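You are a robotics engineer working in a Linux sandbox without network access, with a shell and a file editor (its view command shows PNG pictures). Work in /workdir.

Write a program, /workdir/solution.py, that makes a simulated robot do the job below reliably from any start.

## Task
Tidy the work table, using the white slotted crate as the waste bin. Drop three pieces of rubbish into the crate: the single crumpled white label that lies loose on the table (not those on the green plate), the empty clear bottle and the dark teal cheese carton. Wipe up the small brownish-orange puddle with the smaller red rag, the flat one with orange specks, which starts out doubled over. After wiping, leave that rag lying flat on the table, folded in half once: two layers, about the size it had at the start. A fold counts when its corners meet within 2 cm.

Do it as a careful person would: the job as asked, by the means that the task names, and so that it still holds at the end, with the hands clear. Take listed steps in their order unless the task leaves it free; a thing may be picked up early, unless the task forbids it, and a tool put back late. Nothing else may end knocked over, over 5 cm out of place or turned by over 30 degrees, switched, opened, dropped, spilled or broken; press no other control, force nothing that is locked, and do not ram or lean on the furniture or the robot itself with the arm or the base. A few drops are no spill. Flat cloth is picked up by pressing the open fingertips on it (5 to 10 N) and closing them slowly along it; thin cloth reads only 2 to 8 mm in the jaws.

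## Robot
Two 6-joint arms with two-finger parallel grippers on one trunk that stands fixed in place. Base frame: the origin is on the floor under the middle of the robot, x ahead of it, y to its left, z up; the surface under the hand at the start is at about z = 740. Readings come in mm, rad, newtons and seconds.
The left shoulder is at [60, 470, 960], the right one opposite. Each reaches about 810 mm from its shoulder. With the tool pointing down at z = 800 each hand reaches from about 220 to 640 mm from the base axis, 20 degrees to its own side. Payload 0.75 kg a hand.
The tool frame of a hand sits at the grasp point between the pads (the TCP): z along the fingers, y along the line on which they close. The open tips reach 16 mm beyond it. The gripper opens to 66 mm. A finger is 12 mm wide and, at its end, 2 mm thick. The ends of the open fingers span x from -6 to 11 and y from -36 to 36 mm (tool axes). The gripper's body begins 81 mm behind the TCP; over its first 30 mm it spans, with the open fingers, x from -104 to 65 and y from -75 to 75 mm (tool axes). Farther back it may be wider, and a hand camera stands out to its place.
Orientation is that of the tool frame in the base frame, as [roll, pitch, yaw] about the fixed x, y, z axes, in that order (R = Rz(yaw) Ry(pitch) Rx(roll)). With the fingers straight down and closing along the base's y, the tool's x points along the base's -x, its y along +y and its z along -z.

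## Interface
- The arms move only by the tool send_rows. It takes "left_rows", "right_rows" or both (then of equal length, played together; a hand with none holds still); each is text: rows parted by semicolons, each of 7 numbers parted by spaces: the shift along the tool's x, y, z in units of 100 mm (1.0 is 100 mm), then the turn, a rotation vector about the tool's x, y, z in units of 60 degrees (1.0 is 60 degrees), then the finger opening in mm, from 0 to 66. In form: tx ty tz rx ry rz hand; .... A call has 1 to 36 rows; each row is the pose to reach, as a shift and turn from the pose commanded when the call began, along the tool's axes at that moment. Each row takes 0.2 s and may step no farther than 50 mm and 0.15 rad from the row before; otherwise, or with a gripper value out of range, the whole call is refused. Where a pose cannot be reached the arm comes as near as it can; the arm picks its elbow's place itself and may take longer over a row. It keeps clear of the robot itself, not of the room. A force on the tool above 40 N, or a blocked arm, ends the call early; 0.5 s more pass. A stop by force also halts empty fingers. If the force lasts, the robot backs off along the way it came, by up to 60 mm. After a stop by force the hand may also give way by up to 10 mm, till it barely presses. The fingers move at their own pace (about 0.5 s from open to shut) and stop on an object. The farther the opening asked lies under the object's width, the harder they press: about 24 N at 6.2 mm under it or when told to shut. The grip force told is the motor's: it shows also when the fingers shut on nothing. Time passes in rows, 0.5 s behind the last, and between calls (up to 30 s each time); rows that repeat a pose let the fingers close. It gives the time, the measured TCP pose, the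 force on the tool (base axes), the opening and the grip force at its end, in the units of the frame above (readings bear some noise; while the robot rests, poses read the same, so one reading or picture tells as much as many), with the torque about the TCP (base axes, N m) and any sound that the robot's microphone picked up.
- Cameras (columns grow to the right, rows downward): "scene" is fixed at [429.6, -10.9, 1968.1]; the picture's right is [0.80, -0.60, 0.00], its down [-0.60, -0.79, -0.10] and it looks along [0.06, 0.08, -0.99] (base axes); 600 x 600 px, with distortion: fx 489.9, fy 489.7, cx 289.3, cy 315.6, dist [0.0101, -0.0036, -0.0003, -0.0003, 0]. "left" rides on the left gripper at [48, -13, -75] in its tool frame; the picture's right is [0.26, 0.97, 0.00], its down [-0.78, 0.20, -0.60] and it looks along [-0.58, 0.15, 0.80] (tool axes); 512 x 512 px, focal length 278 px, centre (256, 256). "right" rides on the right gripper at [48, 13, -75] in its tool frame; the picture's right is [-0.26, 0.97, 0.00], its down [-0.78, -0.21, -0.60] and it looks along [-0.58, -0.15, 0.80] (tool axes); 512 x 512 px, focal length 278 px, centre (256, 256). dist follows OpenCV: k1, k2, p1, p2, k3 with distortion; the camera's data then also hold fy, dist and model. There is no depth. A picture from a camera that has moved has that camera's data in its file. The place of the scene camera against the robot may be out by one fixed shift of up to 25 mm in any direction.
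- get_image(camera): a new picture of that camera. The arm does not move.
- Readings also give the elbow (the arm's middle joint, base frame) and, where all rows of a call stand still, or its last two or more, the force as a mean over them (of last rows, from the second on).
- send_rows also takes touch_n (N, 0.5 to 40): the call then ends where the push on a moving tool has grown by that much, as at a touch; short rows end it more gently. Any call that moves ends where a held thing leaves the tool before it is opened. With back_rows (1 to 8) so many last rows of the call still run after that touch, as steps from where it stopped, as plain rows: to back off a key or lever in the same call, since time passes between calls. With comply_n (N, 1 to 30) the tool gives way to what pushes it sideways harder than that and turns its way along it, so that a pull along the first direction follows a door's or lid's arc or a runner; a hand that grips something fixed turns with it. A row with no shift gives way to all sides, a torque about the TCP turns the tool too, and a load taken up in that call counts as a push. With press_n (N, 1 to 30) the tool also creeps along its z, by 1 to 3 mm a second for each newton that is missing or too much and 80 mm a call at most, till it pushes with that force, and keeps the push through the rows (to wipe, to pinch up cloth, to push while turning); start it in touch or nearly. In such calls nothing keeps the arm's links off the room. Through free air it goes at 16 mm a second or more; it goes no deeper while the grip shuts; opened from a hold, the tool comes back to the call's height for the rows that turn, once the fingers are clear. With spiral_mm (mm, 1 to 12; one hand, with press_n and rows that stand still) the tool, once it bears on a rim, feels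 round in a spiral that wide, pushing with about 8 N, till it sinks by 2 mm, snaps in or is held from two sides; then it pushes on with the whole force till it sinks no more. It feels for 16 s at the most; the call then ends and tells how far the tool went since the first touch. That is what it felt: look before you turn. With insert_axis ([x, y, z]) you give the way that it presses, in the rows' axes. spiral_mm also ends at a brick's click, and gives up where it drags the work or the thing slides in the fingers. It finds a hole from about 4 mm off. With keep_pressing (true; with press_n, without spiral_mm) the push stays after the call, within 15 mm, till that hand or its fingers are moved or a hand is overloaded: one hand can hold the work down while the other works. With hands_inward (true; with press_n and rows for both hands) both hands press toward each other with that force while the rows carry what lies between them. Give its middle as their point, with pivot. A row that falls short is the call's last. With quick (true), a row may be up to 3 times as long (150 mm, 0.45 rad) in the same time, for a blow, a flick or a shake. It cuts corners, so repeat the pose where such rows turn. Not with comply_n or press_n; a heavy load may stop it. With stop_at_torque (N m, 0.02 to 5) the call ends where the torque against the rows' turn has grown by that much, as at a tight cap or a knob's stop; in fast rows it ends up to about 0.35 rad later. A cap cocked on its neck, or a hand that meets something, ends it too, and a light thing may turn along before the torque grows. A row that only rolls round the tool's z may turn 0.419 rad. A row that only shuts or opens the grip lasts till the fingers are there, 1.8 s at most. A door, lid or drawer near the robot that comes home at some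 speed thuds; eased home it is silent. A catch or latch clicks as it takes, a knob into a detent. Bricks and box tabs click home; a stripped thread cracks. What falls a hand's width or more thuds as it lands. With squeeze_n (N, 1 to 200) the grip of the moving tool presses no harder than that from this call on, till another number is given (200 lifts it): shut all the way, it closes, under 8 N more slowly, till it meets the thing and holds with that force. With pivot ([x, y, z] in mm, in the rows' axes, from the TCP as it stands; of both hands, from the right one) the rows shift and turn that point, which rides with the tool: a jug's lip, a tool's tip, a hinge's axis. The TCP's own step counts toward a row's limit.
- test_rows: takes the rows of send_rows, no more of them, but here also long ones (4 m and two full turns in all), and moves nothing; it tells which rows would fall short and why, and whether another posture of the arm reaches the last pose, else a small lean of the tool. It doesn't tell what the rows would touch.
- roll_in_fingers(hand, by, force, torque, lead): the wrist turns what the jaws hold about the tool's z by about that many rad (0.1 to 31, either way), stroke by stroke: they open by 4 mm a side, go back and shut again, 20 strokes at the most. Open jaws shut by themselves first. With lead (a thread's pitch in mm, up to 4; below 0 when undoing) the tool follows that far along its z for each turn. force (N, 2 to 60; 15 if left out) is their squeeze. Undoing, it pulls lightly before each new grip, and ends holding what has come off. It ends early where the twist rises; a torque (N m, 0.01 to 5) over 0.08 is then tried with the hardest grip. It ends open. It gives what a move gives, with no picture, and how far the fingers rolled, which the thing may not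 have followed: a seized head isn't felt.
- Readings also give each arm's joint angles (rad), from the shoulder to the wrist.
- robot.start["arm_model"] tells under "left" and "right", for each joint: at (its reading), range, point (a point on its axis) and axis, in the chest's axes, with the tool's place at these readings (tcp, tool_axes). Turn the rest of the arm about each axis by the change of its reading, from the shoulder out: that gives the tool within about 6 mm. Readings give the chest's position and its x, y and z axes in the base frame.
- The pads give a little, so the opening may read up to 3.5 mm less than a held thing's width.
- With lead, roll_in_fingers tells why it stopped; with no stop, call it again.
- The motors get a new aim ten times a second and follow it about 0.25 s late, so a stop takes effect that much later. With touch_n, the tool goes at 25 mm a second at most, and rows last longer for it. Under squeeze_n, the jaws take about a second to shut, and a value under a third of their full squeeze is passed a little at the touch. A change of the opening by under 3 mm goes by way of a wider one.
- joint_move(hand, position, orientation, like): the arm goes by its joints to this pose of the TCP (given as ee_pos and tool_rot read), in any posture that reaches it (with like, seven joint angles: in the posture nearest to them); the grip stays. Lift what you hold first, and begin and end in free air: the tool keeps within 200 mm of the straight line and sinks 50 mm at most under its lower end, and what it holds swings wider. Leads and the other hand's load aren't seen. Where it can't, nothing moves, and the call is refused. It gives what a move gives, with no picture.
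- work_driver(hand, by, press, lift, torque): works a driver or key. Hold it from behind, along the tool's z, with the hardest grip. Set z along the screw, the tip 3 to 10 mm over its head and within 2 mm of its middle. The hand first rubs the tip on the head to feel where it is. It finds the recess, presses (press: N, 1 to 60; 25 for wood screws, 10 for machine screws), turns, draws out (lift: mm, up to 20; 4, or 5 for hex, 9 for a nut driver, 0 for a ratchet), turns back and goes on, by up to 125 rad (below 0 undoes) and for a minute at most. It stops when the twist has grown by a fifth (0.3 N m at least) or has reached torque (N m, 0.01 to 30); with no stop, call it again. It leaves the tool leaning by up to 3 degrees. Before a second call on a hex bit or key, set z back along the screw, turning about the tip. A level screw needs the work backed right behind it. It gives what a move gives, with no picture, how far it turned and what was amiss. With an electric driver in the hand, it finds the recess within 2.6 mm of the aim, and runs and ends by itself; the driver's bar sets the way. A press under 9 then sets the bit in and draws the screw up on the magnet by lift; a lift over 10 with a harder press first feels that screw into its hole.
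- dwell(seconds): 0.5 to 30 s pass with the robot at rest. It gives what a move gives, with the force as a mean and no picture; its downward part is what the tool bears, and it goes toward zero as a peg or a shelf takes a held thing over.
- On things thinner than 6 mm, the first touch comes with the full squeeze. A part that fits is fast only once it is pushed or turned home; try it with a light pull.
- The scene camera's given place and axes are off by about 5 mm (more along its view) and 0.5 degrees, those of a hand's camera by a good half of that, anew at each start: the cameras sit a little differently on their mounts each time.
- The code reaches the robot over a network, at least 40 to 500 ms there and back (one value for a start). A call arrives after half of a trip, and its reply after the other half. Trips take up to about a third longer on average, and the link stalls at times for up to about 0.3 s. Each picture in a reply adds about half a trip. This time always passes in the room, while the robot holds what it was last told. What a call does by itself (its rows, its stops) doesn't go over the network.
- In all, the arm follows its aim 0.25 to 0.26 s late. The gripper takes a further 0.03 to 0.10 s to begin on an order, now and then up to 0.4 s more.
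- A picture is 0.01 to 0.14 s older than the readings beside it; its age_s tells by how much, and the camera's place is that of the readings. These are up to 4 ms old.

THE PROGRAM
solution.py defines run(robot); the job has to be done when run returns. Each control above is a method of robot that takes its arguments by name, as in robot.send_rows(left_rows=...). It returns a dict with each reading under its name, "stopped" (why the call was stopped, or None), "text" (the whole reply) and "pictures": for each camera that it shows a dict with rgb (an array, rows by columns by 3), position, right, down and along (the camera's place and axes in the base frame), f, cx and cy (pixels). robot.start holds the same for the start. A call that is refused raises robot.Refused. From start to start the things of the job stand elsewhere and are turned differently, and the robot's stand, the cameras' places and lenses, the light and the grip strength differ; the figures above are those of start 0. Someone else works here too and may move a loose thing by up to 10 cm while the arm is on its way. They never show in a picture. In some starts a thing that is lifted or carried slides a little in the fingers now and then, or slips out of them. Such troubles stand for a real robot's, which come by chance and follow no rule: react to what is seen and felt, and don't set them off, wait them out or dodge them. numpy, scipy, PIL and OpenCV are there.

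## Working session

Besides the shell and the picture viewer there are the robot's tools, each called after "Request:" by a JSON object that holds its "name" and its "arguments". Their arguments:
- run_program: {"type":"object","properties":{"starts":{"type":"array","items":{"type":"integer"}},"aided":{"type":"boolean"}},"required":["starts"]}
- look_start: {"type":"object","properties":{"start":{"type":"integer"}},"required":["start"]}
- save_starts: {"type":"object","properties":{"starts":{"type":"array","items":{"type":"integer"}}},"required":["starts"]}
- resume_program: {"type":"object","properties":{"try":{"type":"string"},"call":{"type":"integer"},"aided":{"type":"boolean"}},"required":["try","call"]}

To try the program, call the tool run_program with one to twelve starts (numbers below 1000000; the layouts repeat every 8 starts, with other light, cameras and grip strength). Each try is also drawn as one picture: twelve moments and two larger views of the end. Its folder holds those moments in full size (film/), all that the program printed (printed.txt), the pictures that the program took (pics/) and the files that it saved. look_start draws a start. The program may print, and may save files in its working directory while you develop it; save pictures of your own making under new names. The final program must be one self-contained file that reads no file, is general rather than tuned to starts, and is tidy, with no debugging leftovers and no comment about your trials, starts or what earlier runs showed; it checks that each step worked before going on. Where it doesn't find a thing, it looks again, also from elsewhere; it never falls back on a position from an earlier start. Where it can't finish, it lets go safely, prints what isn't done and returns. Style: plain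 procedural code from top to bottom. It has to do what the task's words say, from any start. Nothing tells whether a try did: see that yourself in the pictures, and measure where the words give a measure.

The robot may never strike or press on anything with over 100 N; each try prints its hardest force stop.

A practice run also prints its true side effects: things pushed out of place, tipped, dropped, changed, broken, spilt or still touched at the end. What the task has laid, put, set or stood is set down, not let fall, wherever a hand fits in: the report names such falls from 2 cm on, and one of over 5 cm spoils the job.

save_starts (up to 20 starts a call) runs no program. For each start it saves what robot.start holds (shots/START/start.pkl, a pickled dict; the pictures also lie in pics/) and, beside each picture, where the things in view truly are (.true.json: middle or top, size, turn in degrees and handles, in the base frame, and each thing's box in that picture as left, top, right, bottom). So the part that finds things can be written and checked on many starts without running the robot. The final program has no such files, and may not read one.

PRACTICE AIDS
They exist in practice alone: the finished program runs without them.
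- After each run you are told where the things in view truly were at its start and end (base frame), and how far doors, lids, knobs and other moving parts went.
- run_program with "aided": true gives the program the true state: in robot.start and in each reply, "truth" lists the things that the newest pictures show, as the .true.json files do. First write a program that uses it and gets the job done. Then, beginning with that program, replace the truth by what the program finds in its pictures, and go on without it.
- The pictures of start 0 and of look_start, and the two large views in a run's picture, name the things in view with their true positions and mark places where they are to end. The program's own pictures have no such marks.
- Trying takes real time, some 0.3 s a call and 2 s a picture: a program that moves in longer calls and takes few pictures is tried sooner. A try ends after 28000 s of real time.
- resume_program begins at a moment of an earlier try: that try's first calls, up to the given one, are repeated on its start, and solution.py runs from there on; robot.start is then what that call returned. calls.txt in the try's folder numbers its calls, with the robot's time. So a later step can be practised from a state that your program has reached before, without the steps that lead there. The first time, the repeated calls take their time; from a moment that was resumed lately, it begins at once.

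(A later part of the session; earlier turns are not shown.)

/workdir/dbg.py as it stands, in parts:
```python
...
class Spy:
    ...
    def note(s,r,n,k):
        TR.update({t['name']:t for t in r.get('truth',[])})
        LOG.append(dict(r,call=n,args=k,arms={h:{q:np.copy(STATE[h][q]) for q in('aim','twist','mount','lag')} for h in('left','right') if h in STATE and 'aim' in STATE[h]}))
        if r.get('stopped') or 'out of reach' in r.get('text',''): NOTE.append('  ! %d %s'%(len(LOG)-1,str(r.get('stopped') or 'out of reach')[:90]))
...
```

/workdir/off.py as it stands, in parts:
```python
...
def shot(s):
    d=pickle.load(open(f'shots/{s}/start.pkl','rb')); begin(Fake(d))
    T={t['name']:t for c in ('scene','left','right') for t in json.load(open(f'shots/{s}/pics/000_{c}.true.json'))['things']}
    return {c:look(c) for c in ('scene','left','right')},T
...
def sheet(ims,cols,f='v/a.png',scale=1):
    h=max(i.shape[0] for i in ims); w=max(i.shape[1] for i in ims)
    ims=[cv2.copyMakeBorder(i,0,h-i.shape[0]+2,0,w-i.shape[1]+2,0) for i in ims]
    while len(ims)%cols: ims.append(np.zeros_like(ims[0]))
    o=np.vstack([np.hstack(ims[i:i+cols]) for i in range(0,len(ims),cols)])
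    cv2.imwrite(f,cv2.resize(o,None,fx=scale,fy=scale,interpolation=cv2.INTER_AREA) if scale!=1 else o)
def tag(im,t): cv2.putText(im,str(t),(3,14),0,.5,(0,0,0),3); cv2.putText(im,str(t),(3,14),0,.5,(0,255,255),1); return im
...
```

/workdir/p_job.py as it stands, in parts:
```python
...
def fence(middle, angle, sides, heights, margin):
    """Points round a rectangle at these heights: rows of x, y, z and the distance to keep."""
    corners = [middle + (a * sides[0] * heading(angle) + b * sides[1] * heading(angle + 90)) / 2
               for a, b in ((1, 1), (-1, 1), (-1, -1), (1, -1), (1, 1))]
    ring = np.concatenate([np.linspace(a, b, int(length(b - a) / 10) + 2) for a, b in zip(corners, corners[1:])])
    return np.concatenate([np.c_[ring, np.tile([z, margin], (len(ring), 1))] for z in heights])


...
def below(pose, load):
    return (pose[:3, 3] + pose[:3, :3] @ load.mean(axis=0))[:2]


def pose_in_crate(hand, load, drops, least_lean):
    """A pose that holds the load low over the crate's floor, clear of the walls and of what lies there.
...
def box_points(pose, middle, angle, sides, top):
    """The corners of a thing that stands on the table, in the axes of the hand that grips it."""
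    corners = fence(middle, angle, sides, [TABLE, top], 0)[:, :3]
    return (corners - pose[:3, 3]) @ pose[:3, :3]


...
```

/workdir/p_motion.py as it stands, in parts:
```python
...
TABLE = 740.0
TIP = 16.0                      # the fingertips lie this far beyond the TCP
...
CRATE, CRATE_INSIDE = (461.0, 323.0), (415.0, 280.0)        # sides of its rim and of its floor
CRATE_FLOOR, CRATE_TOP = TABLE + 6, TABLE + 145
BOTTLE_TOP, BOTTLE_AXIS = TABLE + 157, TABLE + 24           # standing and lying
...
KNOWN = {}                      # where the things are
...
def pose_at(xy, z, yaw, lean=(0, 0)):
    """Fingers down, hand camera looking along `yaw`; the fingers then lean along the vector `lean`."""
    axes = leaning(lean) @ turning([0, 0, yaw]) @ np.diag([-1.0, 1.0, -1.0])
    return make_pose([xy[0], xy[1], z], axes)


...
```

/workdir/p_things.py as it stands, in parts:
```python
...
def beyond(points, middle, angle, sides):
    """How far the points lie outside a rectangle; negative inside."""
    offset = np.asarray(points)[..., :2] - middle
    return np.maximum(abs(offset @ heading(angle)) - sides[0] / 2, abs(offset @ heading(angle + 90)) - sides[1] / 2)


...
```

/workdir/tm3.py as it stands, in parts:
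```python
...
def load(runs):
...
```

View /workdir/v/a.png

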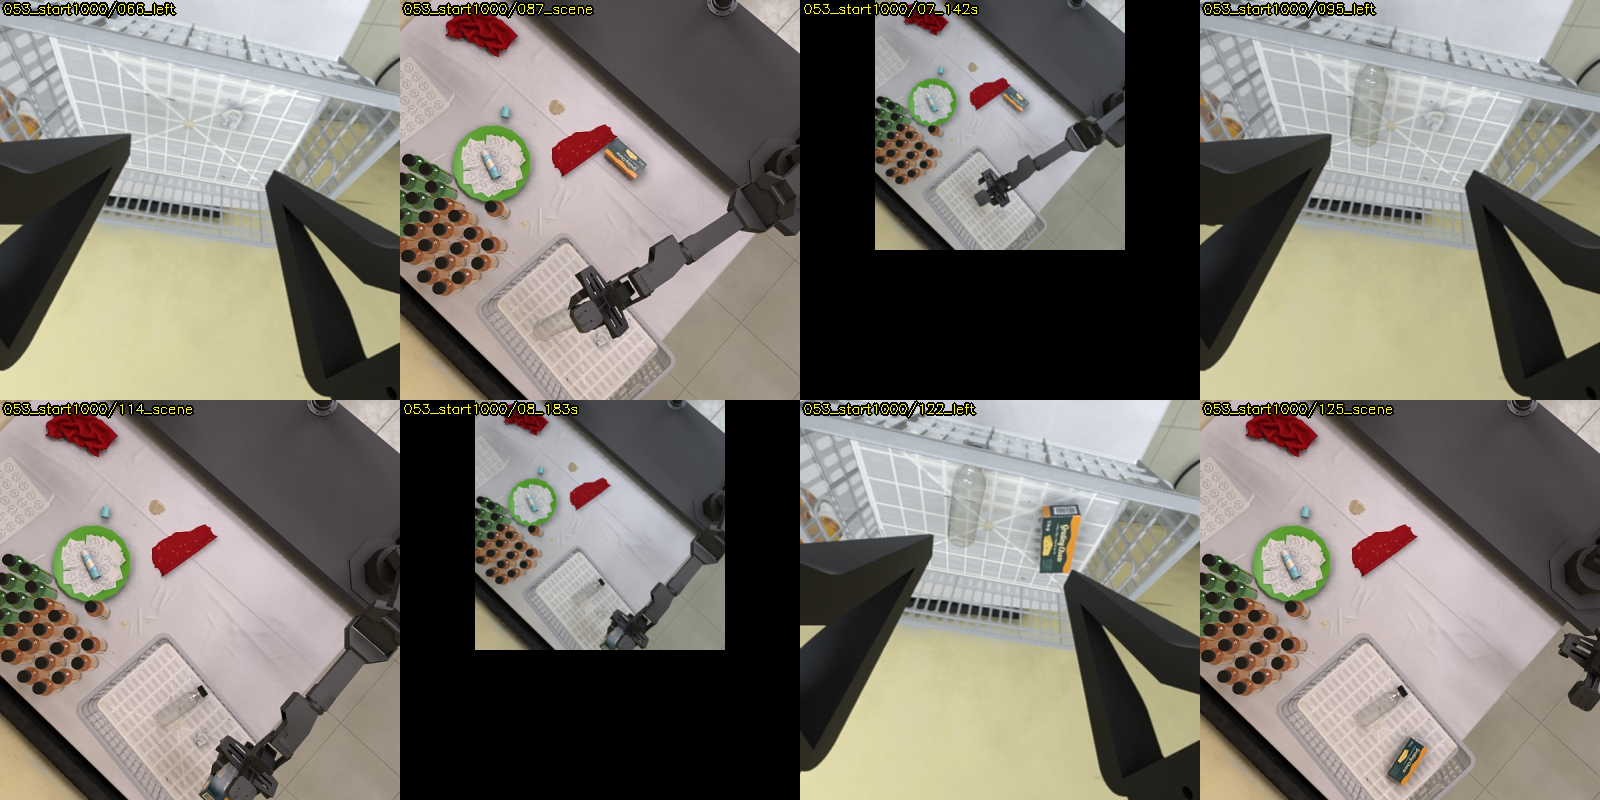

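```bash
cd /workdir; cat > t34.py <<'EOF'
# where things were let go in the crate and where they ended
from off import *
import re
for run in sorted(glob.glob('runs/040*')+glob.glob('runs/037*')):
    L=pickle.load(open(run+'/log.pkl','rb')); N=open(run+'/note.txt').read(); T={}; H={}
    for i,r in enumerate(L): T.update({t['name']:t for t in r.get('truth',[])}); H[i]=dict(T)
    P=[(int(a),np.array(b.split(),float),np.array(c.split(),float)) for a,b,c in re.findall(r'(\d+) t\d+ pose_in_crate\(left\) -> P\[([^\]]*)\] z\[([^\]]*)\]',N)]
    if len(P)<3: continue
    lab=np.array(T['crumpled label']['centre']); car=T['cheese carton']; bot=T['empty bottle']; cr=np.array(T['slotted crate']['centre'][:2])
    ca=[v for k,v in car.items() if 'turn' in k or 'yaw' in k][0]; ba=[v for k,v in bot.items() if 'turn' in k or 'yaw' in k][0]
    print(run[5:],'L%d'%(int(run.split('start')[1])%8),'label aim',P[0][1][:2]-cr,'is',lab[:2]-cr,'| bottle',P[-2][1]-np.r_[cr,0],'lean %.0f'%np.degrees(np.arccos(-P[-2][2][2]/100)),'is',np.array(bot['centre'])-np.r_[cr,0],'| carton',P[-1][1]-np.r_[cr,0],'lean %.0f'%np.degrees(np.arccos(-P[-1][2][2]/100)),'is',np.array(car['centre'][:2])-cr,'gap %.0f'%beyond(lab[:2],np.array(car['centre'][:2]),ca,(122,58)))
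EOF
python t34.py | sed 's/\. / /g; s/\.\]/]/g; s/  */ /g'
```

```text
037_start104 L0 label aim [-27 46] is [-11 61] | bottle [-56 -47 934] lean 39 is [-57 -81 769] | carton [ -1 124 910] lean 48 is [ 35 117] gap 24
037_start105 L1 label aim [-53 25] is [192 -68] | bottle [-117 -39 913] lean 24 is [-112 64 769] | carton [-21 73 908] lean 45 is [-3 65] gap 147
037_start106 L2 label aim [-40 -17] is [-52 -40] | bottle [-136 31 916] lean 8 is [-125 29 822] | carton [ -8 63 906] lean 39 is [22 92] gap 119
037_start107 L3 label aim [-15 31] is [ 3 40] | bottle [-122 -33 918] lean 8 is [-151 44 769] | carton [ 17 -71 911] lean 54 is [ 63 -94] gap 83
037_start108 L4 label aim [-16 -20] is [-4 -6] | bottle [-112 -20 914] lean 0 is [-117 -19 822] | carton [-32 76 889] lean 18 is [-31 74] gap 46
037_start109 L5 label aim [33 6] is [ 64 -71] | bottle [-81 -20 908] lean 0 is [ -57 -133 769] | carton [ 44 85 905] lean 36 is [71 81] gap 118
037_start110 L6 label aim [-23 -47] is [-29 -78] | bottle [-131 -15 916] lean 8 is [-113 -18 822] | carton [ 9 62 910] lean 48 is [46 66] gap 114
037_start111 L7 label aim [10 53] is [-116 -47] | bottle [ -7 -102 918] lean 51 is [ 28 -52 769] | carton [ 34 40 911] lean 54 is [72 16] gap 115
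040_start160 L0 label aim [-25 45] is [95 64] | bottle [-50 -17 905] lean 36 is [-57 -48 769] | carton [ -3 90 908] lean 48 is [33 83] gap 1
040_start161 L1 label aim [-49 22] is [-8 46] | bottle [-113 -42 910] lean 27 is [-110 20 769] | carton [-17 70 909] lean 48 is [ 2 75] gap -1
040_start162 L2 label aim [-37 -10] is [-49 -37] | bottle [-133 54 917] lean 8 is [-119 53 822] | carton [ 11 70 906] lean 45 is [57 98] gap 121
040_start163 L3 label aim [-18 30] is [ 0 41] | bottle [-125 -34 918] lean 8 is [-108 -40 822] | carton [ 15 -72 912] lean 54 is [ 59 -90] gap 79
040_start164 L4 label aim [-20 -21] is [-21 -50] | bottle [-116 -21 914] lean 0 is [-119 -21 822] | carton [-84 75 877] lean 0 is [-88 73] gap 88
040_start165 L5 label aim [17 0] is [20 23] | bottle [-82 -21 906] lean 0 is [-55 -61 769] | carton [ 41 87 902] lean 33 is [59 82] gap 21
040_start166 L6 label aim [-21 -48] is [ -4 -71] | bottle [-130 -19 916] lean 8 is [-110 -23 822] | carton [-12 31 973] lean 45 is [48 31] gap 71
040_start167 L7 label aim [-4 48] is [ 4 22] | bottle [-36 -26 935] lean 39 is [-45 3 769] | carton [ 0 105 909] lean 45 is [28 90] gap 39
040_start175 L7 label aim [-5 49] is [ 4 14] | bottle [-29 -38 932] lean 42 is [-39 -25 769] | carton [ -1 107 909] lean 45 is [25 91] gap 50
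040_start183 L7 label aim [-6 48] is [-1729 1830] | bottle [-38 -25 936] lean 39 is [-47 6 769] | carton [ -2 106 910] lean 45 is [33 86] gap 1846
```

```bash
cd /workdir && python - <<'EOF'
import pickle,numpy as np
L=pickle.load(open('runs/040_start183/log.pkl','rb')); last=None
for i,r in enumerate(L):
    for t in r.get('truth',[]):
        if t['name'] in('crumpled label',) and (last is None or abs(np.array(t['centre'])-last).max()>8): last=np.array(t['centre']); print(i,r['t'],last,end=' | ')
EOF
echo; grep "put_in_crate\|gained" runs/040_start183/note.txt | cut -c1-100
cat > t35.py <<'EOF'
# plan the three drops in each layout; the label ends up to 40 mm from its aim
from off import *
import time
CR={0:(785,331,-6),1:(785,295,-91),2:(751,270,91),3:(751,328,-99),4:(716,372,-90),5:(708,359,-61),6:(762,375,119),7:(760,337,-150)}
def loads():
    p=pose_at([0,0],BOTTLE_TOP-12,0); b=box_points(p,np.zeros(2),0,(50,50),BOTTLE_TOP)
    p=pose_at([0,0],765,0); c=box_points(p,np.zeros(2),0,(122,58),775)
    return np.array([[x,y,z] for x in(-12,12) for y in(-10,10) for z in(0,TIP)]),b,c
def draw(cr,items,name):
    im=np.full((300,300,3),255,np.uint8); f=lambda P:np.int32((np.asarray(P)[...,:2]-cr['middle'])*[.55,-.55]+150)
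    cv2.polylines(im,[cv2.convexHull(f(fence(cr['middle'],cr['angle'],CRATE_INSIDE,[0],0)))],1,(0,0,0))
    for P,c in items: cv2.polylines(im,[cv2.convexHull(f(P))],1,c)
    return tag(im,name)
if __name__=='__main__':
    shot(0); lab,bot,car=loads(); ims=[]
    for k,(x,y,a) in CR.items():
        cr=KNOWN['crate']={'middle':np.array([x,y],float),'angle':a}; KNOWN['binned']=[]; t=time.time()
        p=pose_in_crate('left',lab,((0,-28,0),),36); spot=below(p,lab); items=[(p[:3,3]+lab@p[:3,:3].T,(0,0,255))]; KNOWN['binned']=[(spot,TABLE+45)]; row=[]
        for name,load,col in(('bottle',bot,(255,0,0)),('carton',car,(0,140,0))):
            p=pose_in_crate('left',load,((25,20,0),(60,18,4),(100,14,11),(165,8,22)),0); F=p[:3,3]+load@p[:3,:3].T; items.append((F,col))
            row.append('%s h%.0f lean %.0f apart %.0f'%(name,F[:,2].min()-CRATE_FLOOR,np.degrees(np.arccos(-p[2,2])),-cv2.pointPolygonTest(cv2.convexHull(np.float32(F[:,:2])),spot.tolist(),True)))
            KNOWN['binned'].append((below(p,load),BOTTLE_TOP+6 if name=='bottle' else TABLE+45))
        print(k,*row,'%.0fs'%(time.time()-t)); ims.append(draw(cr,items,k))
    sheet(ims,4)
EOF
python t35.py
```

```text
0 0.0 [360. 200. 742.] | 41 77.6 [354. 191. 743.] | 60 114.7 [356. 194. 773.] | 61 117.0 [362. 197. 939.] | 62 124.3 [786. 367. 968.] | 64 129.0 [765. 370. 785.] | 65 131.4 [762. 370. 756.] | 68 139.1 [768. 355. 752.] | 70 142.4 [759. 348. 752.] | 90 184.8 [-565. 1966. 1312.] | 91 186.2 [-1017.  2148.  1367.] | 92 187.4 [-1101.  2117.  1829.] | 93 189.6 [-1139.  2031.  1534.] | 94 191.6 [-553. 2049. 1057.] | 
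71 t146 put_in_crate(left label) -> True [758 348 752]
73 t148 crate_has_gained(label) -> True 
93 t190 put_in_crate(left bottle) -> True [713 343 769]
95 t192 crate_has_gained(bottle) -> True 
115 t238 put_in_crate(left carton) -> True [793 423 762]
117 t240 crate_has_gained(carton) -> True 
0 bottle h25 lean 18 apart 69 carton h100 lean 18 apart 21 12s
1 bottle h25 lean 36 apart 76 carton h100 lean 48 apart 193 14s
2 bottle h25 lean 27 apart 71 carton h165 lean 48 apart 166 13s
3 bottle h25 lean 27 apart 77 carton h100 lean 30 apart 55 13s
4 bottle h25 lean 15 apart 67 carton h100 lean 27 apart 190 11s
5 bottle h25 lean nan apart 134 carton h100 lean 27 apart 62 11s
6 bottle h25 lean 9 apart 67 carton h100 lean 30 apart 49 11s
7 bottle h25 lean 6 apart 78 carton h100 lean 45 apart 71 10sTraceback (most recent call last):
  File "<stdin>", line 5, in <module>
KeyError: 't'
/workdir/t35.py:21: RuntimeWarning: invalid value encountered in arccos
  row.append('%s h%.0f lean %.0f apart %.0f'%(name,F[:,2].min()-CRATE_FLOOR,np.degrees(np.arccos(-p[2,2])),-cv2.pointPolygonTest(cv2.convexHull(np.float32(F[:,:2])),spot.tolist(),True)))
```

View /workdir/v/a.png

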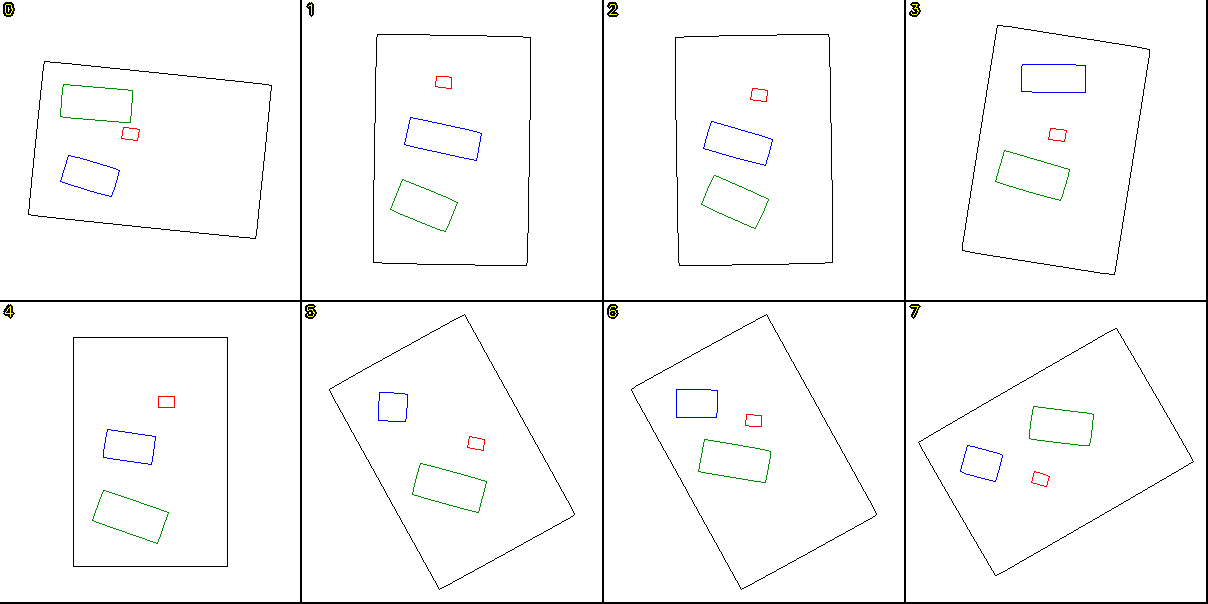

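```bash
cd /workdir && wc -l p_*.py solution.py && cat p_job.py
```

```text
   464 p_job.py
   246 p_motion.py
   307 p_rag.py
   159 p_things.py
   279 p_vision.py
  1455 solution.py
  2910 total


# ---------------------------------------------------------------- searching

def travel(hand, goal, grip=None):
    """Go to a pose through free air."""
    if goal is None:
        raise Trouble('the place is out of reach')
    if not any(swing(hand, goal, grip) for _ in range(3)):
        raise Trouble(f'the {hand} arm is held up')


def rest_pose(hand):
    side = 1 if hand == 'left' else -1
    return pose_at([310, 540 * side], 1020, 15 * side)


def park(hand):
    travel(hand, rest_pose(hand))


def watch(hand, xy, z, height, angle=None, grip=OPEN):
    """Look at a place from above, with a line of heading `angle` across the picture."""
    yaw = outward(hand, xy) if angle is None else across_picture(hand, xy, angle)
    pose = watch_pose(hand, xy, z, height, yaw)
    if pose is None:
        pose = watch_pose(hand, xy, z, height, outward(hand, xy))
    travel(hand, pose, grip)
    return look(hand)


def wide_views(hand):
    """The scene camera's view with the arm out of the way, then the hand's views from across the table."""
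    park(hand)
    yield look('scene')
    side = 1 if hand == 'left' else -1
    for x, y in ((300, 240), (300, -20), (420, -20), (420, 240), (540, 240), (520, 20), (220, 150), (380, 480)):
        yield watch(hand, np.array([x, y * side]), TABLE, 385, 90)


def off_crate(things):
    crate = KNOWN.get('crate')
    return [thing for thing in things
            if not crate or beyond(thing['middle'], crate['middle'], crate['angle'], CRATE) > 0]


def seek(hand, finder, hint=None):
    """Find a thing on the table and look at it from straight above; None if it is nowhere."""
    tried = []
    for view in itertools.chain([None] if hint else [], wide_views(hand)):
        for guess in [hint] if view is None else off_crate(finder(view, WORK_MIDDLE, WORK_HALF)):
            if any(length(guess['middle'] - spot) < 20 for spot in tried):
                continue
            for within in (12, 20, 30):
                height = max(TABLE + 295 - guess['z'], 215)
                angle = guess['angle'] if guess['long'] > 65 else None
                if watch_pose(hand, guess['middle'], guess['z'], height, outward(hand, guess['middle'])) is None:
                    break
                close = watch(hand, guess['middle'], guess['z'], height, angle)
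                found = off_crate(finder(close, guess['middle'], 130 + guess['long'] / 2))
                if not found:
                    break
                if length(found[0]['middle'] - guess['middle']) < within:
                    return dict(found[0], view=close)
                guess = found[0]
            if view is not None:
                tried.append(guess['middle'])
    return None


def calibrate(hand, thing, finder, shade, border, slope=0):
    """Learn the camera's mount and the hand's tilt from two views of a flat thing."""
    for offset, camera_z in ((55, TABLE + 295), (45, TABLE + 330)):
        spots = [thing['middle'] + side * heading(thing['angle']) for side in (-offset, offset)]
        views = [watch(hand, spot, thing['z'], camera_z - thing['z'], thing['angle']) for spot in spots]
        find_fingertips(views[-1])
        if level(hand, views, thing, finder, shade, border, slope):
            return


def watch_crate(middle):
    """Look at the crate's floor, most of all at the near half. None if it is out of reach."""
    out = outward('left', middle)
    spot = middle - 70 * heading(out)
    return None if watch_pose('left', spot, CRATE_FLOOR, 360, out) is None else watch('left', spot, CRATE_FLOOR, 360)


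def locate_crate():
    """Find the crate's rim, then make sure of its middle from close by."""
    for view in wide_views('left'):
        crate = find_crate(view, CRATE_AREA_MIDDLE, CRATE_AREA_HALF)
        close = crate and watch_crate(crate['middle'])
        hub = find_hub(close, crate['middle']) if close else None
        if hub is not None:
            KNOWN['crate'] = dict(crate, middle=hub, view=close, in_scene=crate if view['camera'] == 'scene' else None)
            return
    raise Trouble('the crate was not found')


def crate_has_gained(name):
    """Whether something new darkens the crate's floor since it was last looked at; for the label, where it was laid.

    A label that has hopped away from there is still noted as seen in the crate.
    """
    crate = KNOWN['crate']
    before, crate['view'] = crate['view'], watch_crate(crate['middle']) or crate['view']
    grid = plot(crate['middle'], np.divide(CRATE_INSIDE, 2) - 8, 1.0, crate['angle'])
    shades = np.log([from_above(view, grid, CRATE_FLOOR).mean(axis=-1) + 0.05 for view in (before, crate['view'])])
    shades[:, np.isnan(shades).any(axis=0)] = np.nan
    old, new = (np.nan_to_num(blur(shade, 2) - blur(shade, 25)) for shade in shades)
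    limit = cv2.erode(old, disc(4)) - 0.08
    nudges = itertools.product(range(-16, 17, 4), repeat=2)
    darker = min((new < np.roll(limit, shift, (0, 1)) for shift in nudges), key=np.sum)
    expected = np.linalg.norm(grid - KNOWN['binned'][-1][0], axis=-1) < (75 if name == 'label' else np.inf)
    gained = darker[expected].sum() > 110
    if gained or darker.sum() > 180:
        KNOWN['seen in crate'].add(name)
    return gained


def crate_has_moved():
    """Whether the scene camera shows the crate elsewhere than before; if so, follow it."""
    crate = KNOWN['crate']
    old = crate['in_scene']
    new = old and find_crate(look('scene'), old['middle'], 130)
    if not new or new['score'] < 0.6 * old['score']:
        return False
    shift = new['middle'] - old['middle']
    if length(shift) < 14 and abs(wrap(new['angle'] - old['angle'], 180)) < 5:
        return False
    crate.update(middle=crate['middle'] + shift, angle=new['angle'], in_scene=new)
    KNOWN['binned'] = [(spot + shift, top) for spot, top in KNOWN['binned']]
    return True


# ---------------------------------------------------------------- room for the hand

def fence(middle, angle, sides, heights, margin):
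    """Points round a rectangle at these heights: rows of x, y, z and the distance to keep."""
    corners = [middle + (a * sides[0] * heading(angle) + b * sides[1] * heading(angle + 90)) / 2
               for a, b in ((1, 1), (-1, 1), (-1, -1), (1, -1), (1, 1))]
    ring = np.concatenate([np.linspace(a, b, int(length(b - a) / 10) + 2) for a, b in zip(corners, corners[1:])])
    return np.concatenate([np.c_[ring, np.tile([z, margin], (len(ring), 1))] for z in heights])


def column(xy, top, margin):
    return np.array([[*xy, z, margin] for z in np.arange(top, TABLE, -15)])


def crate_walls(margin):
    crate = KNOWN['crate']
    rings = [(CRATE, CRATE_TOP)]
    rings += [(np.add(CRATE_INSIDE, 16 - depth / 9), CRATE_TOP - depth) for depth in range(0, 130, 15)]
    return np.concatenate([fence(crate['middle'], crate['angle'], sides, [z], margin) for sides, z in rings])


def obstacles(but):
    """What the hand has to keep clear of while it takes one thing."""
    parts = [np.array([[STAND_EDGE, y, z, 15] for y in range(-600, 600, 20) for z in (770, 800, 833)])]
    if 'crate' in KNOWN:
        parts.append(crate_walls(20))
    carton, bottle = (KNOWN.get(name) if name != but else None for name in ('carton', 'bottle'))
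    if carton:
        parts.append(fence(carton['middle'], carton['angle'], carton['sides'], np.arange(carton['z'], TABLE, -20), 7))
    if bottle and bottle['lying']:
        parts.append(fence(*lying_body(bottle), [TABLE + 20, TABLE + 45], 7))
    elif bottle:
        neck, body = column(bottle['middle'], BOTTLE_TOP - 17, 35), column(bottle['middle'], BOTTLE_TOP - 55, 43)
        parts.append(np.r_[neck, body])
    return parts


def lying_body(bottle):
    return bottle['middle'] + 70 * heading(bottle['angle']), bottle['angle'], (158, 50)


def clearance(pose, opening, points, load=None):
    """The room that the gripper, and what it holds, has beyond the distance to keep from the points."""
    half = opening / 2
    boxes = [((-8, -half - 5, -10), (11, half + 5, TIP)), ((-22, -half - 24, -45), (18, half + 24, -10)),
             ((-40, -half - 42, -75), (27, half + 42, -45)), ((-104, -75, -111), (65, 75, -75)),
             ((-22, -24, -230), (20, 24, -111))]
    if load is not None:
        boxes.append((load.min(axis=0), load.max(axis=0)))
    low, high = np.array(boxes).transpose(1, 0, 2)[:, :, None]
    local = (points[:, :3] - pose[:3, 3]) @ pose[:3, :3]
    return (np.maximum(low - local, local - high).max(axis=2) - points[:, 3]).min()


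def best_grip(hand, name, point, depth, choices):
    """Of the choices (yaw, opening, cost), the most upright grip that is in reach and has room."""
    others = [points[np.linalg.norm(points[:, :2] - point[:2], axis=1) < 260] for points in obstacles(name)]
    options = [(cost + abs(lean) + 4 * abs(roll), yaw, opening, lean, roll)
               for yaw, opening, cost in choices for lean in range(-40, 41, 4) for roll in (0, -6, 6, -12, 12)]
    best = (np.inf, None, None)
    for cost, yaw, opening, lean, roll in sorted(options):
        if cost >= best[0]:
            break
        pose = pose_at(point, point[2], yaw, lean * heading(yaw) + roll * heading(yaw + 90))
        pose[:3, 3] -= depth * pose[:3, 2]
        short = [0] + [max(0, -clearance(pose, opening, points)) for points in others if len(points)]
        cost += 4 * sum(short)
        if max(short) < 12 and cost < best[0] and all(can_reach(hand, shifted(pose, z=up), 10) for up in (0, 100)):
            best = (cost, pose, opening)
    if best[1] is None:
        raise Trouble(f'there is no room to take the {name}')
    return best[1:]


def raised(hand, pose, angle):
    """The pose with the whole arm swung up about the shoulder."""
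    shoulder = STATE[hand]['shoulder']
    turn = turning(np.r_[angle * heading(outward(hand, pose[:2, 3]) - 90), 0])
    return make_pose(shoulder + turn @ (pose[:3, 3] - shoulder), turn @ pose[:3, :3])


def lowest(pose, load):
    return pose[2, 3] + (load @ pose[2, :3]).min()


def below(pose, load):
    return (pose[:3, 3] + pose[:3, :3] @ load.mean(axis=0))[:2]


def pose_in_crate(hand, load, drops, least_lean):
    """A pose that holds the load low over the crate's floor, clear of the walls and of what lies there.

    Each of the drops is a height over the floor, the least room for it, and its cost.
    """
    crate = KNOWN['crate']
    points = np.concatenate([crate_walls(0)] + [column(spot, top - 30, 30) for spot, top in KNOWN['binned']])
    best = (-np.inf, None)
    for spot in plot(crate['middle'], np.divide(CRATE, 2) - 75, 16, crate['angle']).reshape(-1, 2):
        yaw = outward(hand, spot)
        tilted = [(lean, pose_at(spot, 0, yaw, lean * heading(yaw))) for lean in range(least_lean, 55, 3)]
        for (height, needed, cost), (spare, stretch) in itertools.product(drops, ((16, 0), (3, 10))):
            poses = ((lean, shifted(pose, z=CRATE_FLOOR + height - lowest(pose, load))) for lean, pose in tilted)
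            lean, pose = next((option for option in poses if can_reach(hand, option[1], spare)), (0, None))
            if pose is None:
                continue
            near = points[np.linalg.norm(points[:, :2] - (pose[:2, 3] - 90 * pose[:2, 2]), axis=1) < 230]
            footprint = np.float32(pose[:3, 3] + load @ pose[:3, :3].T)[:, :2]
            room = -beyond(footprint, crate['middle'], crate['angle'], CRATE_INSIDE).max() - 12
            if len(near):
                room = min(room, *(clearance(raised(hand, pose, up), 50, near, load) for up in (0, 3, 6, 10)))
            hull = cv2.convexHull(footprint.copy())
            apart = sum(min(-cv2.pointPolygonTest(hull, other.tolist(), True), 55) for other, _ in KNOWN['binned'])
            score = min(room, 30) + 2 * min(room, 8) + 0.9 * apart - 0.35 * lean - cost - stretch
            if room > needed and score > best[0]:
                best = (score, pose)
    if best[1] is None:
        raise Trouble('the crate is out of reach')
    return best[1]


# ---------------------------------------------------------------- taking and binning

def holds(hand):
    return 0.15 < width(hand) < OPEN - 3


def clear_above(hand, pose, top, load=np.array([[0, 0, TIP]])):
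    """The pose over this one that has the fingertips, or the load, above `top`; straight up where it can be."""
    while lowest(pose, load) < top:
        higher = shifted(pose, z=10)
        pose = higher if can_reach(hand, higher, 4) else raised(hand, pose, 1)
    return pose


def go_above(hand, pose, height, grip):
    """Go to a place at least so high over the pose, passing above all that stands on the table."""
    travel(hand, clear_above(hand, pose, max(pose[2, 3] + height, SAFE) - TIP - 5), grip)


def go_clear(hand, load=np.array([[0, 0, TIP]])):
    """Lift the hand, and its load, above all that stands on the table."""
    rise(hand, 25, step=12)
    slide(hand, clear_above(hand, aim(hand), SAFE - TIP, load), step=25)


def shut(hand, force):
    """Close the fingertips slowly along what they press on."""
    for _ in range(4):
        if nudge(hand, grip=0, rows=8, hold=3, press_n=force):
            return
        STATE[hand]['grip'] = width(hand)


def box_points(pose, middle, angle, sides, top):
    """The corners of a thing that stands on the table, in the axes of the hand that grips it."""
    corners = fence(middle, angle, sides, [TABLE, top], 0)[:, :3]
    return (corners - pose[:3, 3]) @ pose[:3, :3]


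def take_label(hand, label):
    """Press the fingertips on the label and pinch it up. Held down so, it cannot spring away as it buckles."""
    choices = [(label['angle'] + turn, 26, 0.12 * abs(wrap(turn, 180))) for turn in range(0, 360, 10)]
    pose, opening = best_grip(hand, 'label', np.r_[label['middle'], TABLE], TIP, choices)
    bearing_part = 2.5 - 6 * np.clip(pose[2, 0] / 0.2, -1, 1)       # leaning fingertips touch with one corner
    pose = shifted(pose, -bearing_part * pose[:2, 0])
    pose[:3, :3] = leaning(KNOWN['label roll']) @ pose[:3, :3]
    go_above(hand, pose, 120, OPEN)
    shift = label_shift(label, look(hand)) if come_down(hand, pose, 55, 5) else None
    if shift is None:
        return None
    nudge(hand, grip=opening, z=30)
    if not come_down(hand, shifted(pose, shift + against_creep(hand, pose, 2.5)), 24, 2):
        return None
    press(hand, 5)
    if place(hand)[2] > pose[2, 3] + 14:
        return None
    shut(hand, 5)
    return np.array([[x, y, z] for x in (-12, 12) for y in (-10, 10) for z in (0, TIP)])


def label_stayed(hand, label, closing):
    """Whether the label still lies on the table. If one finger dragged it along, the other is set lower next time."""
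    found = find_label(watch(hand, label['middle'], label['z'], 290, grip=0), label['middle'], 130)
    dragged = (found[0]['middle'] - label['middle']) @ closing if found else 0
    if 4 < abs(dragged) < 25:
        KNOWN['label roll'] = np.clip(KNOWN['label roll'] - 2.5 * np.sign(dragged) * closing, -5, 5)
    return bool(found)


def take_bottle(hand, bottle):
    """Grip the bottle by its cap, or by its body where it lies with the cap close to the crate."""
    out, crate = outward(hand, bottle['middle']), KNOWN['crate']
    if bottle['lying']:
        spots = [bottle['middle'] + along * heading(bottle['angle']) for along in (2, 60, 110)]
        spot = max(spots, key=lambda spot: min(beyond(spot, crate['middle'], crate['angle'], CRATE), 80))
        point, hover = np.r_[spot, BOTTLE_AXIS], 72
        choices = [(yaw, OPEN, abs(wrap(yaw - out)) / 20) for yaw in (bottle['angle'], bottle['angle'] + 180)]
    else:
        point, hover = np.r_[bottle['middle'], BOTTLE_TOP - 12], 62
        choices = [(out + turn, OPEN, abs(turn) / 10) for turn in range(-90, 91, 30)]
    pose, _ = best_grip(hand, 'bottle', point, 0, choices)
    go_above(hand, pose, 110, OPEN)
    come_down(hand, pose, hover, 5)
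    caps = (lying_caps if bottle['lying'] else upright_caps)(look(hand), bottle['middle'], 90)
    shifts = [cap['middle'] - bottle['middle'] for cap in caps if length(cap['middle'] - bottle['middle']) < 25]
    if not shifts:
        return None
    shift = np.median(shifts, axis=0)
    pose = shifted(pose, shift)
    if not (come_down(hand, pose, hover - 30, 3) and lower(hand, pose)):
        return None
    nudge(hand, grip=0, rows=5, hold=3)
    gripped = shifted(measured(hand), -shift)
    if bottle['lying']:     # it may swing down in the fingers
        return np.r_[box_points(gripped, *lying_body(bottle), TABLE + 48), [[0, 0, 150]]]
    return box_points(gripped, bottle['middle'], out, (50, 50), BOTTLE_TOP)


def take_carton(hand, carton):
    """Grip the carton across its width, which only just fits between the fingers."""
    out, depth = outward(hand, carton['middle']), min(carton['z'] - TABLE - 9, 36)
    choices = [(yaw, OPEN, abs(wrap(yaw - out)) / 20) for yaw in (carton['angle'], carton['angle'] + 180)]
    pose, _ = best_grip(hand, 'carton', np.r_[carton['middle'], carton['z'] - depth], TIP, choices)
    go_above(hand, pose, 140, OPEN)
    come_down(hand, pose, depth + 32, 4)
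    shift = drift(carton['view'], look(hand), carton['middle'], carton['z'], print_shade)
    if shift is None:
        return None
    pose = shifted(pose, shift + against_creep(hand, pose, 4.5))
    for aside in (0, 3, -3):
        if come_down(hand, shifted(pose, aside * pose[:2, 1]), depth + 16, 1.5) and lower(hand, pose):
            nudge(hand, grip=0, rows=4, hold=3)
            return box_points(measured(hand), carton['middle'] + shift, carton['angle'], carton['sides'], carton['z'])
        rise(hand, 20, step=10)
    return None


def lower(hand, pose):
    """Go straight down to the pose's height. False if the fingers land on something."""
    for _ in range(3):
        miss = pose[2, 3] - place(hand)[2]
        if miss > -4:
            return True
        if not nudge(hand, z=miss, step=8) or aim(hand)[2, 3] < place(hand)[2] - 26:
            break
    return place(hand)[2] < pose[2, 3] + 7


def put_in_crate(hand, name, load):
    """Carry the load over the crate, lower it and let go. False if it is lost on the way.

    Crushed paper springs away when it falls, and may be too thin to feel: it is always laid on the floor.
    """
    paper = name == 'label'
    drops = (((0, -28, 0), (40, -10, 120), (160, 5, 200)) if paper else
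             ((25, 20, 0), (60, 18, 4), (100, 14, 11), (165, 8, 22)))
    for tries_left in (2, 1, 0):
        if not (paper or holds(hand)):
            return False
        pose = pose_in_crate(hand, load, drops, 36 if paper else 0)
        path = [shifted(pose, z=16 if paper else 0)]
        while lowest(path[0], load) < SAFE - TIP:
            path.insert(0, raised(hand, path[0], 1.5))
        travel(hand, path[0])
        if tries_left and (crate_has_moved() or not (paper or holds(hand))):
            continue
        play(hand, path)
        if not tries_left or place(hand)[2] < path[-1][2, 3] + (22 if paper else 40):
            break
        KNOWN['binned'].append((below(pose, load), TABLE + 45))     # something is in the way there
        slide(hand, path[0], step=20)
    arrived = holds(hand)
    if paper:
        press(hand, 3)
    STATE[hand]['grip'] = min(width(hand), 56)
    nudge(hand, grip=30 if paper else OPEN, rows=8, hold=1)
    nudge(hand, grip=48 if paper else OPEN, rows=3)
    KNOWN['binned'].append((below(pose, load), BOTTLE_TOP + 6 if name == 'bottle' else TABLE + 45))
    for _ in range(3):
        back = [pose for pose in path[::-1] if pose[2, 3] > aim(hand)[2, 3]] or path[:1]
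        if slide(hand, back[0], step=10) and play(hand, back):
            break
    return arrived


def bin_rubbish(name, finder, take):
    """Take one piece of rubbish to the crate; if it is missed or lost, look for it again."""
    hand = 'left'
    if 'crate' not in KNOWN:
        locate_crate()
    for _ in range(6):
        thing = KNOWN[name] = seek(hand, finder, KNOWN.get(name))
        if thing is None and name in KNOWN['seen in crate']:
            return
        if thing is None:
            raise Trouble(f'the {name} is neither on the table nor to be seen in the crate')
        load = take(hand, thing)
        if load is None:
            go_clear(hand)
            continue
        go_clear(hand, load)
        if not holds(hand) and (name != 'label' or label_stayed(hand, thing, aim(hand)[:2, 1])):
            continue
        before = len(KNOWN['binned'])
        arrived = put_in_crate(hand, name, load)
        gained = crate_has_gained(name)
        if name == 'label' and not gained:      # it may cling to a finger
            del KNOWN['binned'][before:]
            nudge(hand, grip=0, rows=4)
            put_in_crate(hand, name, load)
            gained = crate_has_gained(name)
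        if not gained:
            del KNOWN['binned'][before:]
        elif arrived or name == 'label':
            KNOWN[name] = None
            return
    raise Trouble(f'the {name} could not be carried to the crate')


def survey():
    """Set up the left hand's camera, and find the crate and the things round the label."""
    park('right')
    carton = seek('left', find_carton)
    if carton:
        calibrate('left', carton, find_carton, print_shade, -6)
    locate_crate()
    find_fingertips(KNOWN['crate']['view'])
    KNOWN['carton'] = seek('left', find_carton, carton)
    KNOWN['bottle'] = seek('left', find_bottle)
```

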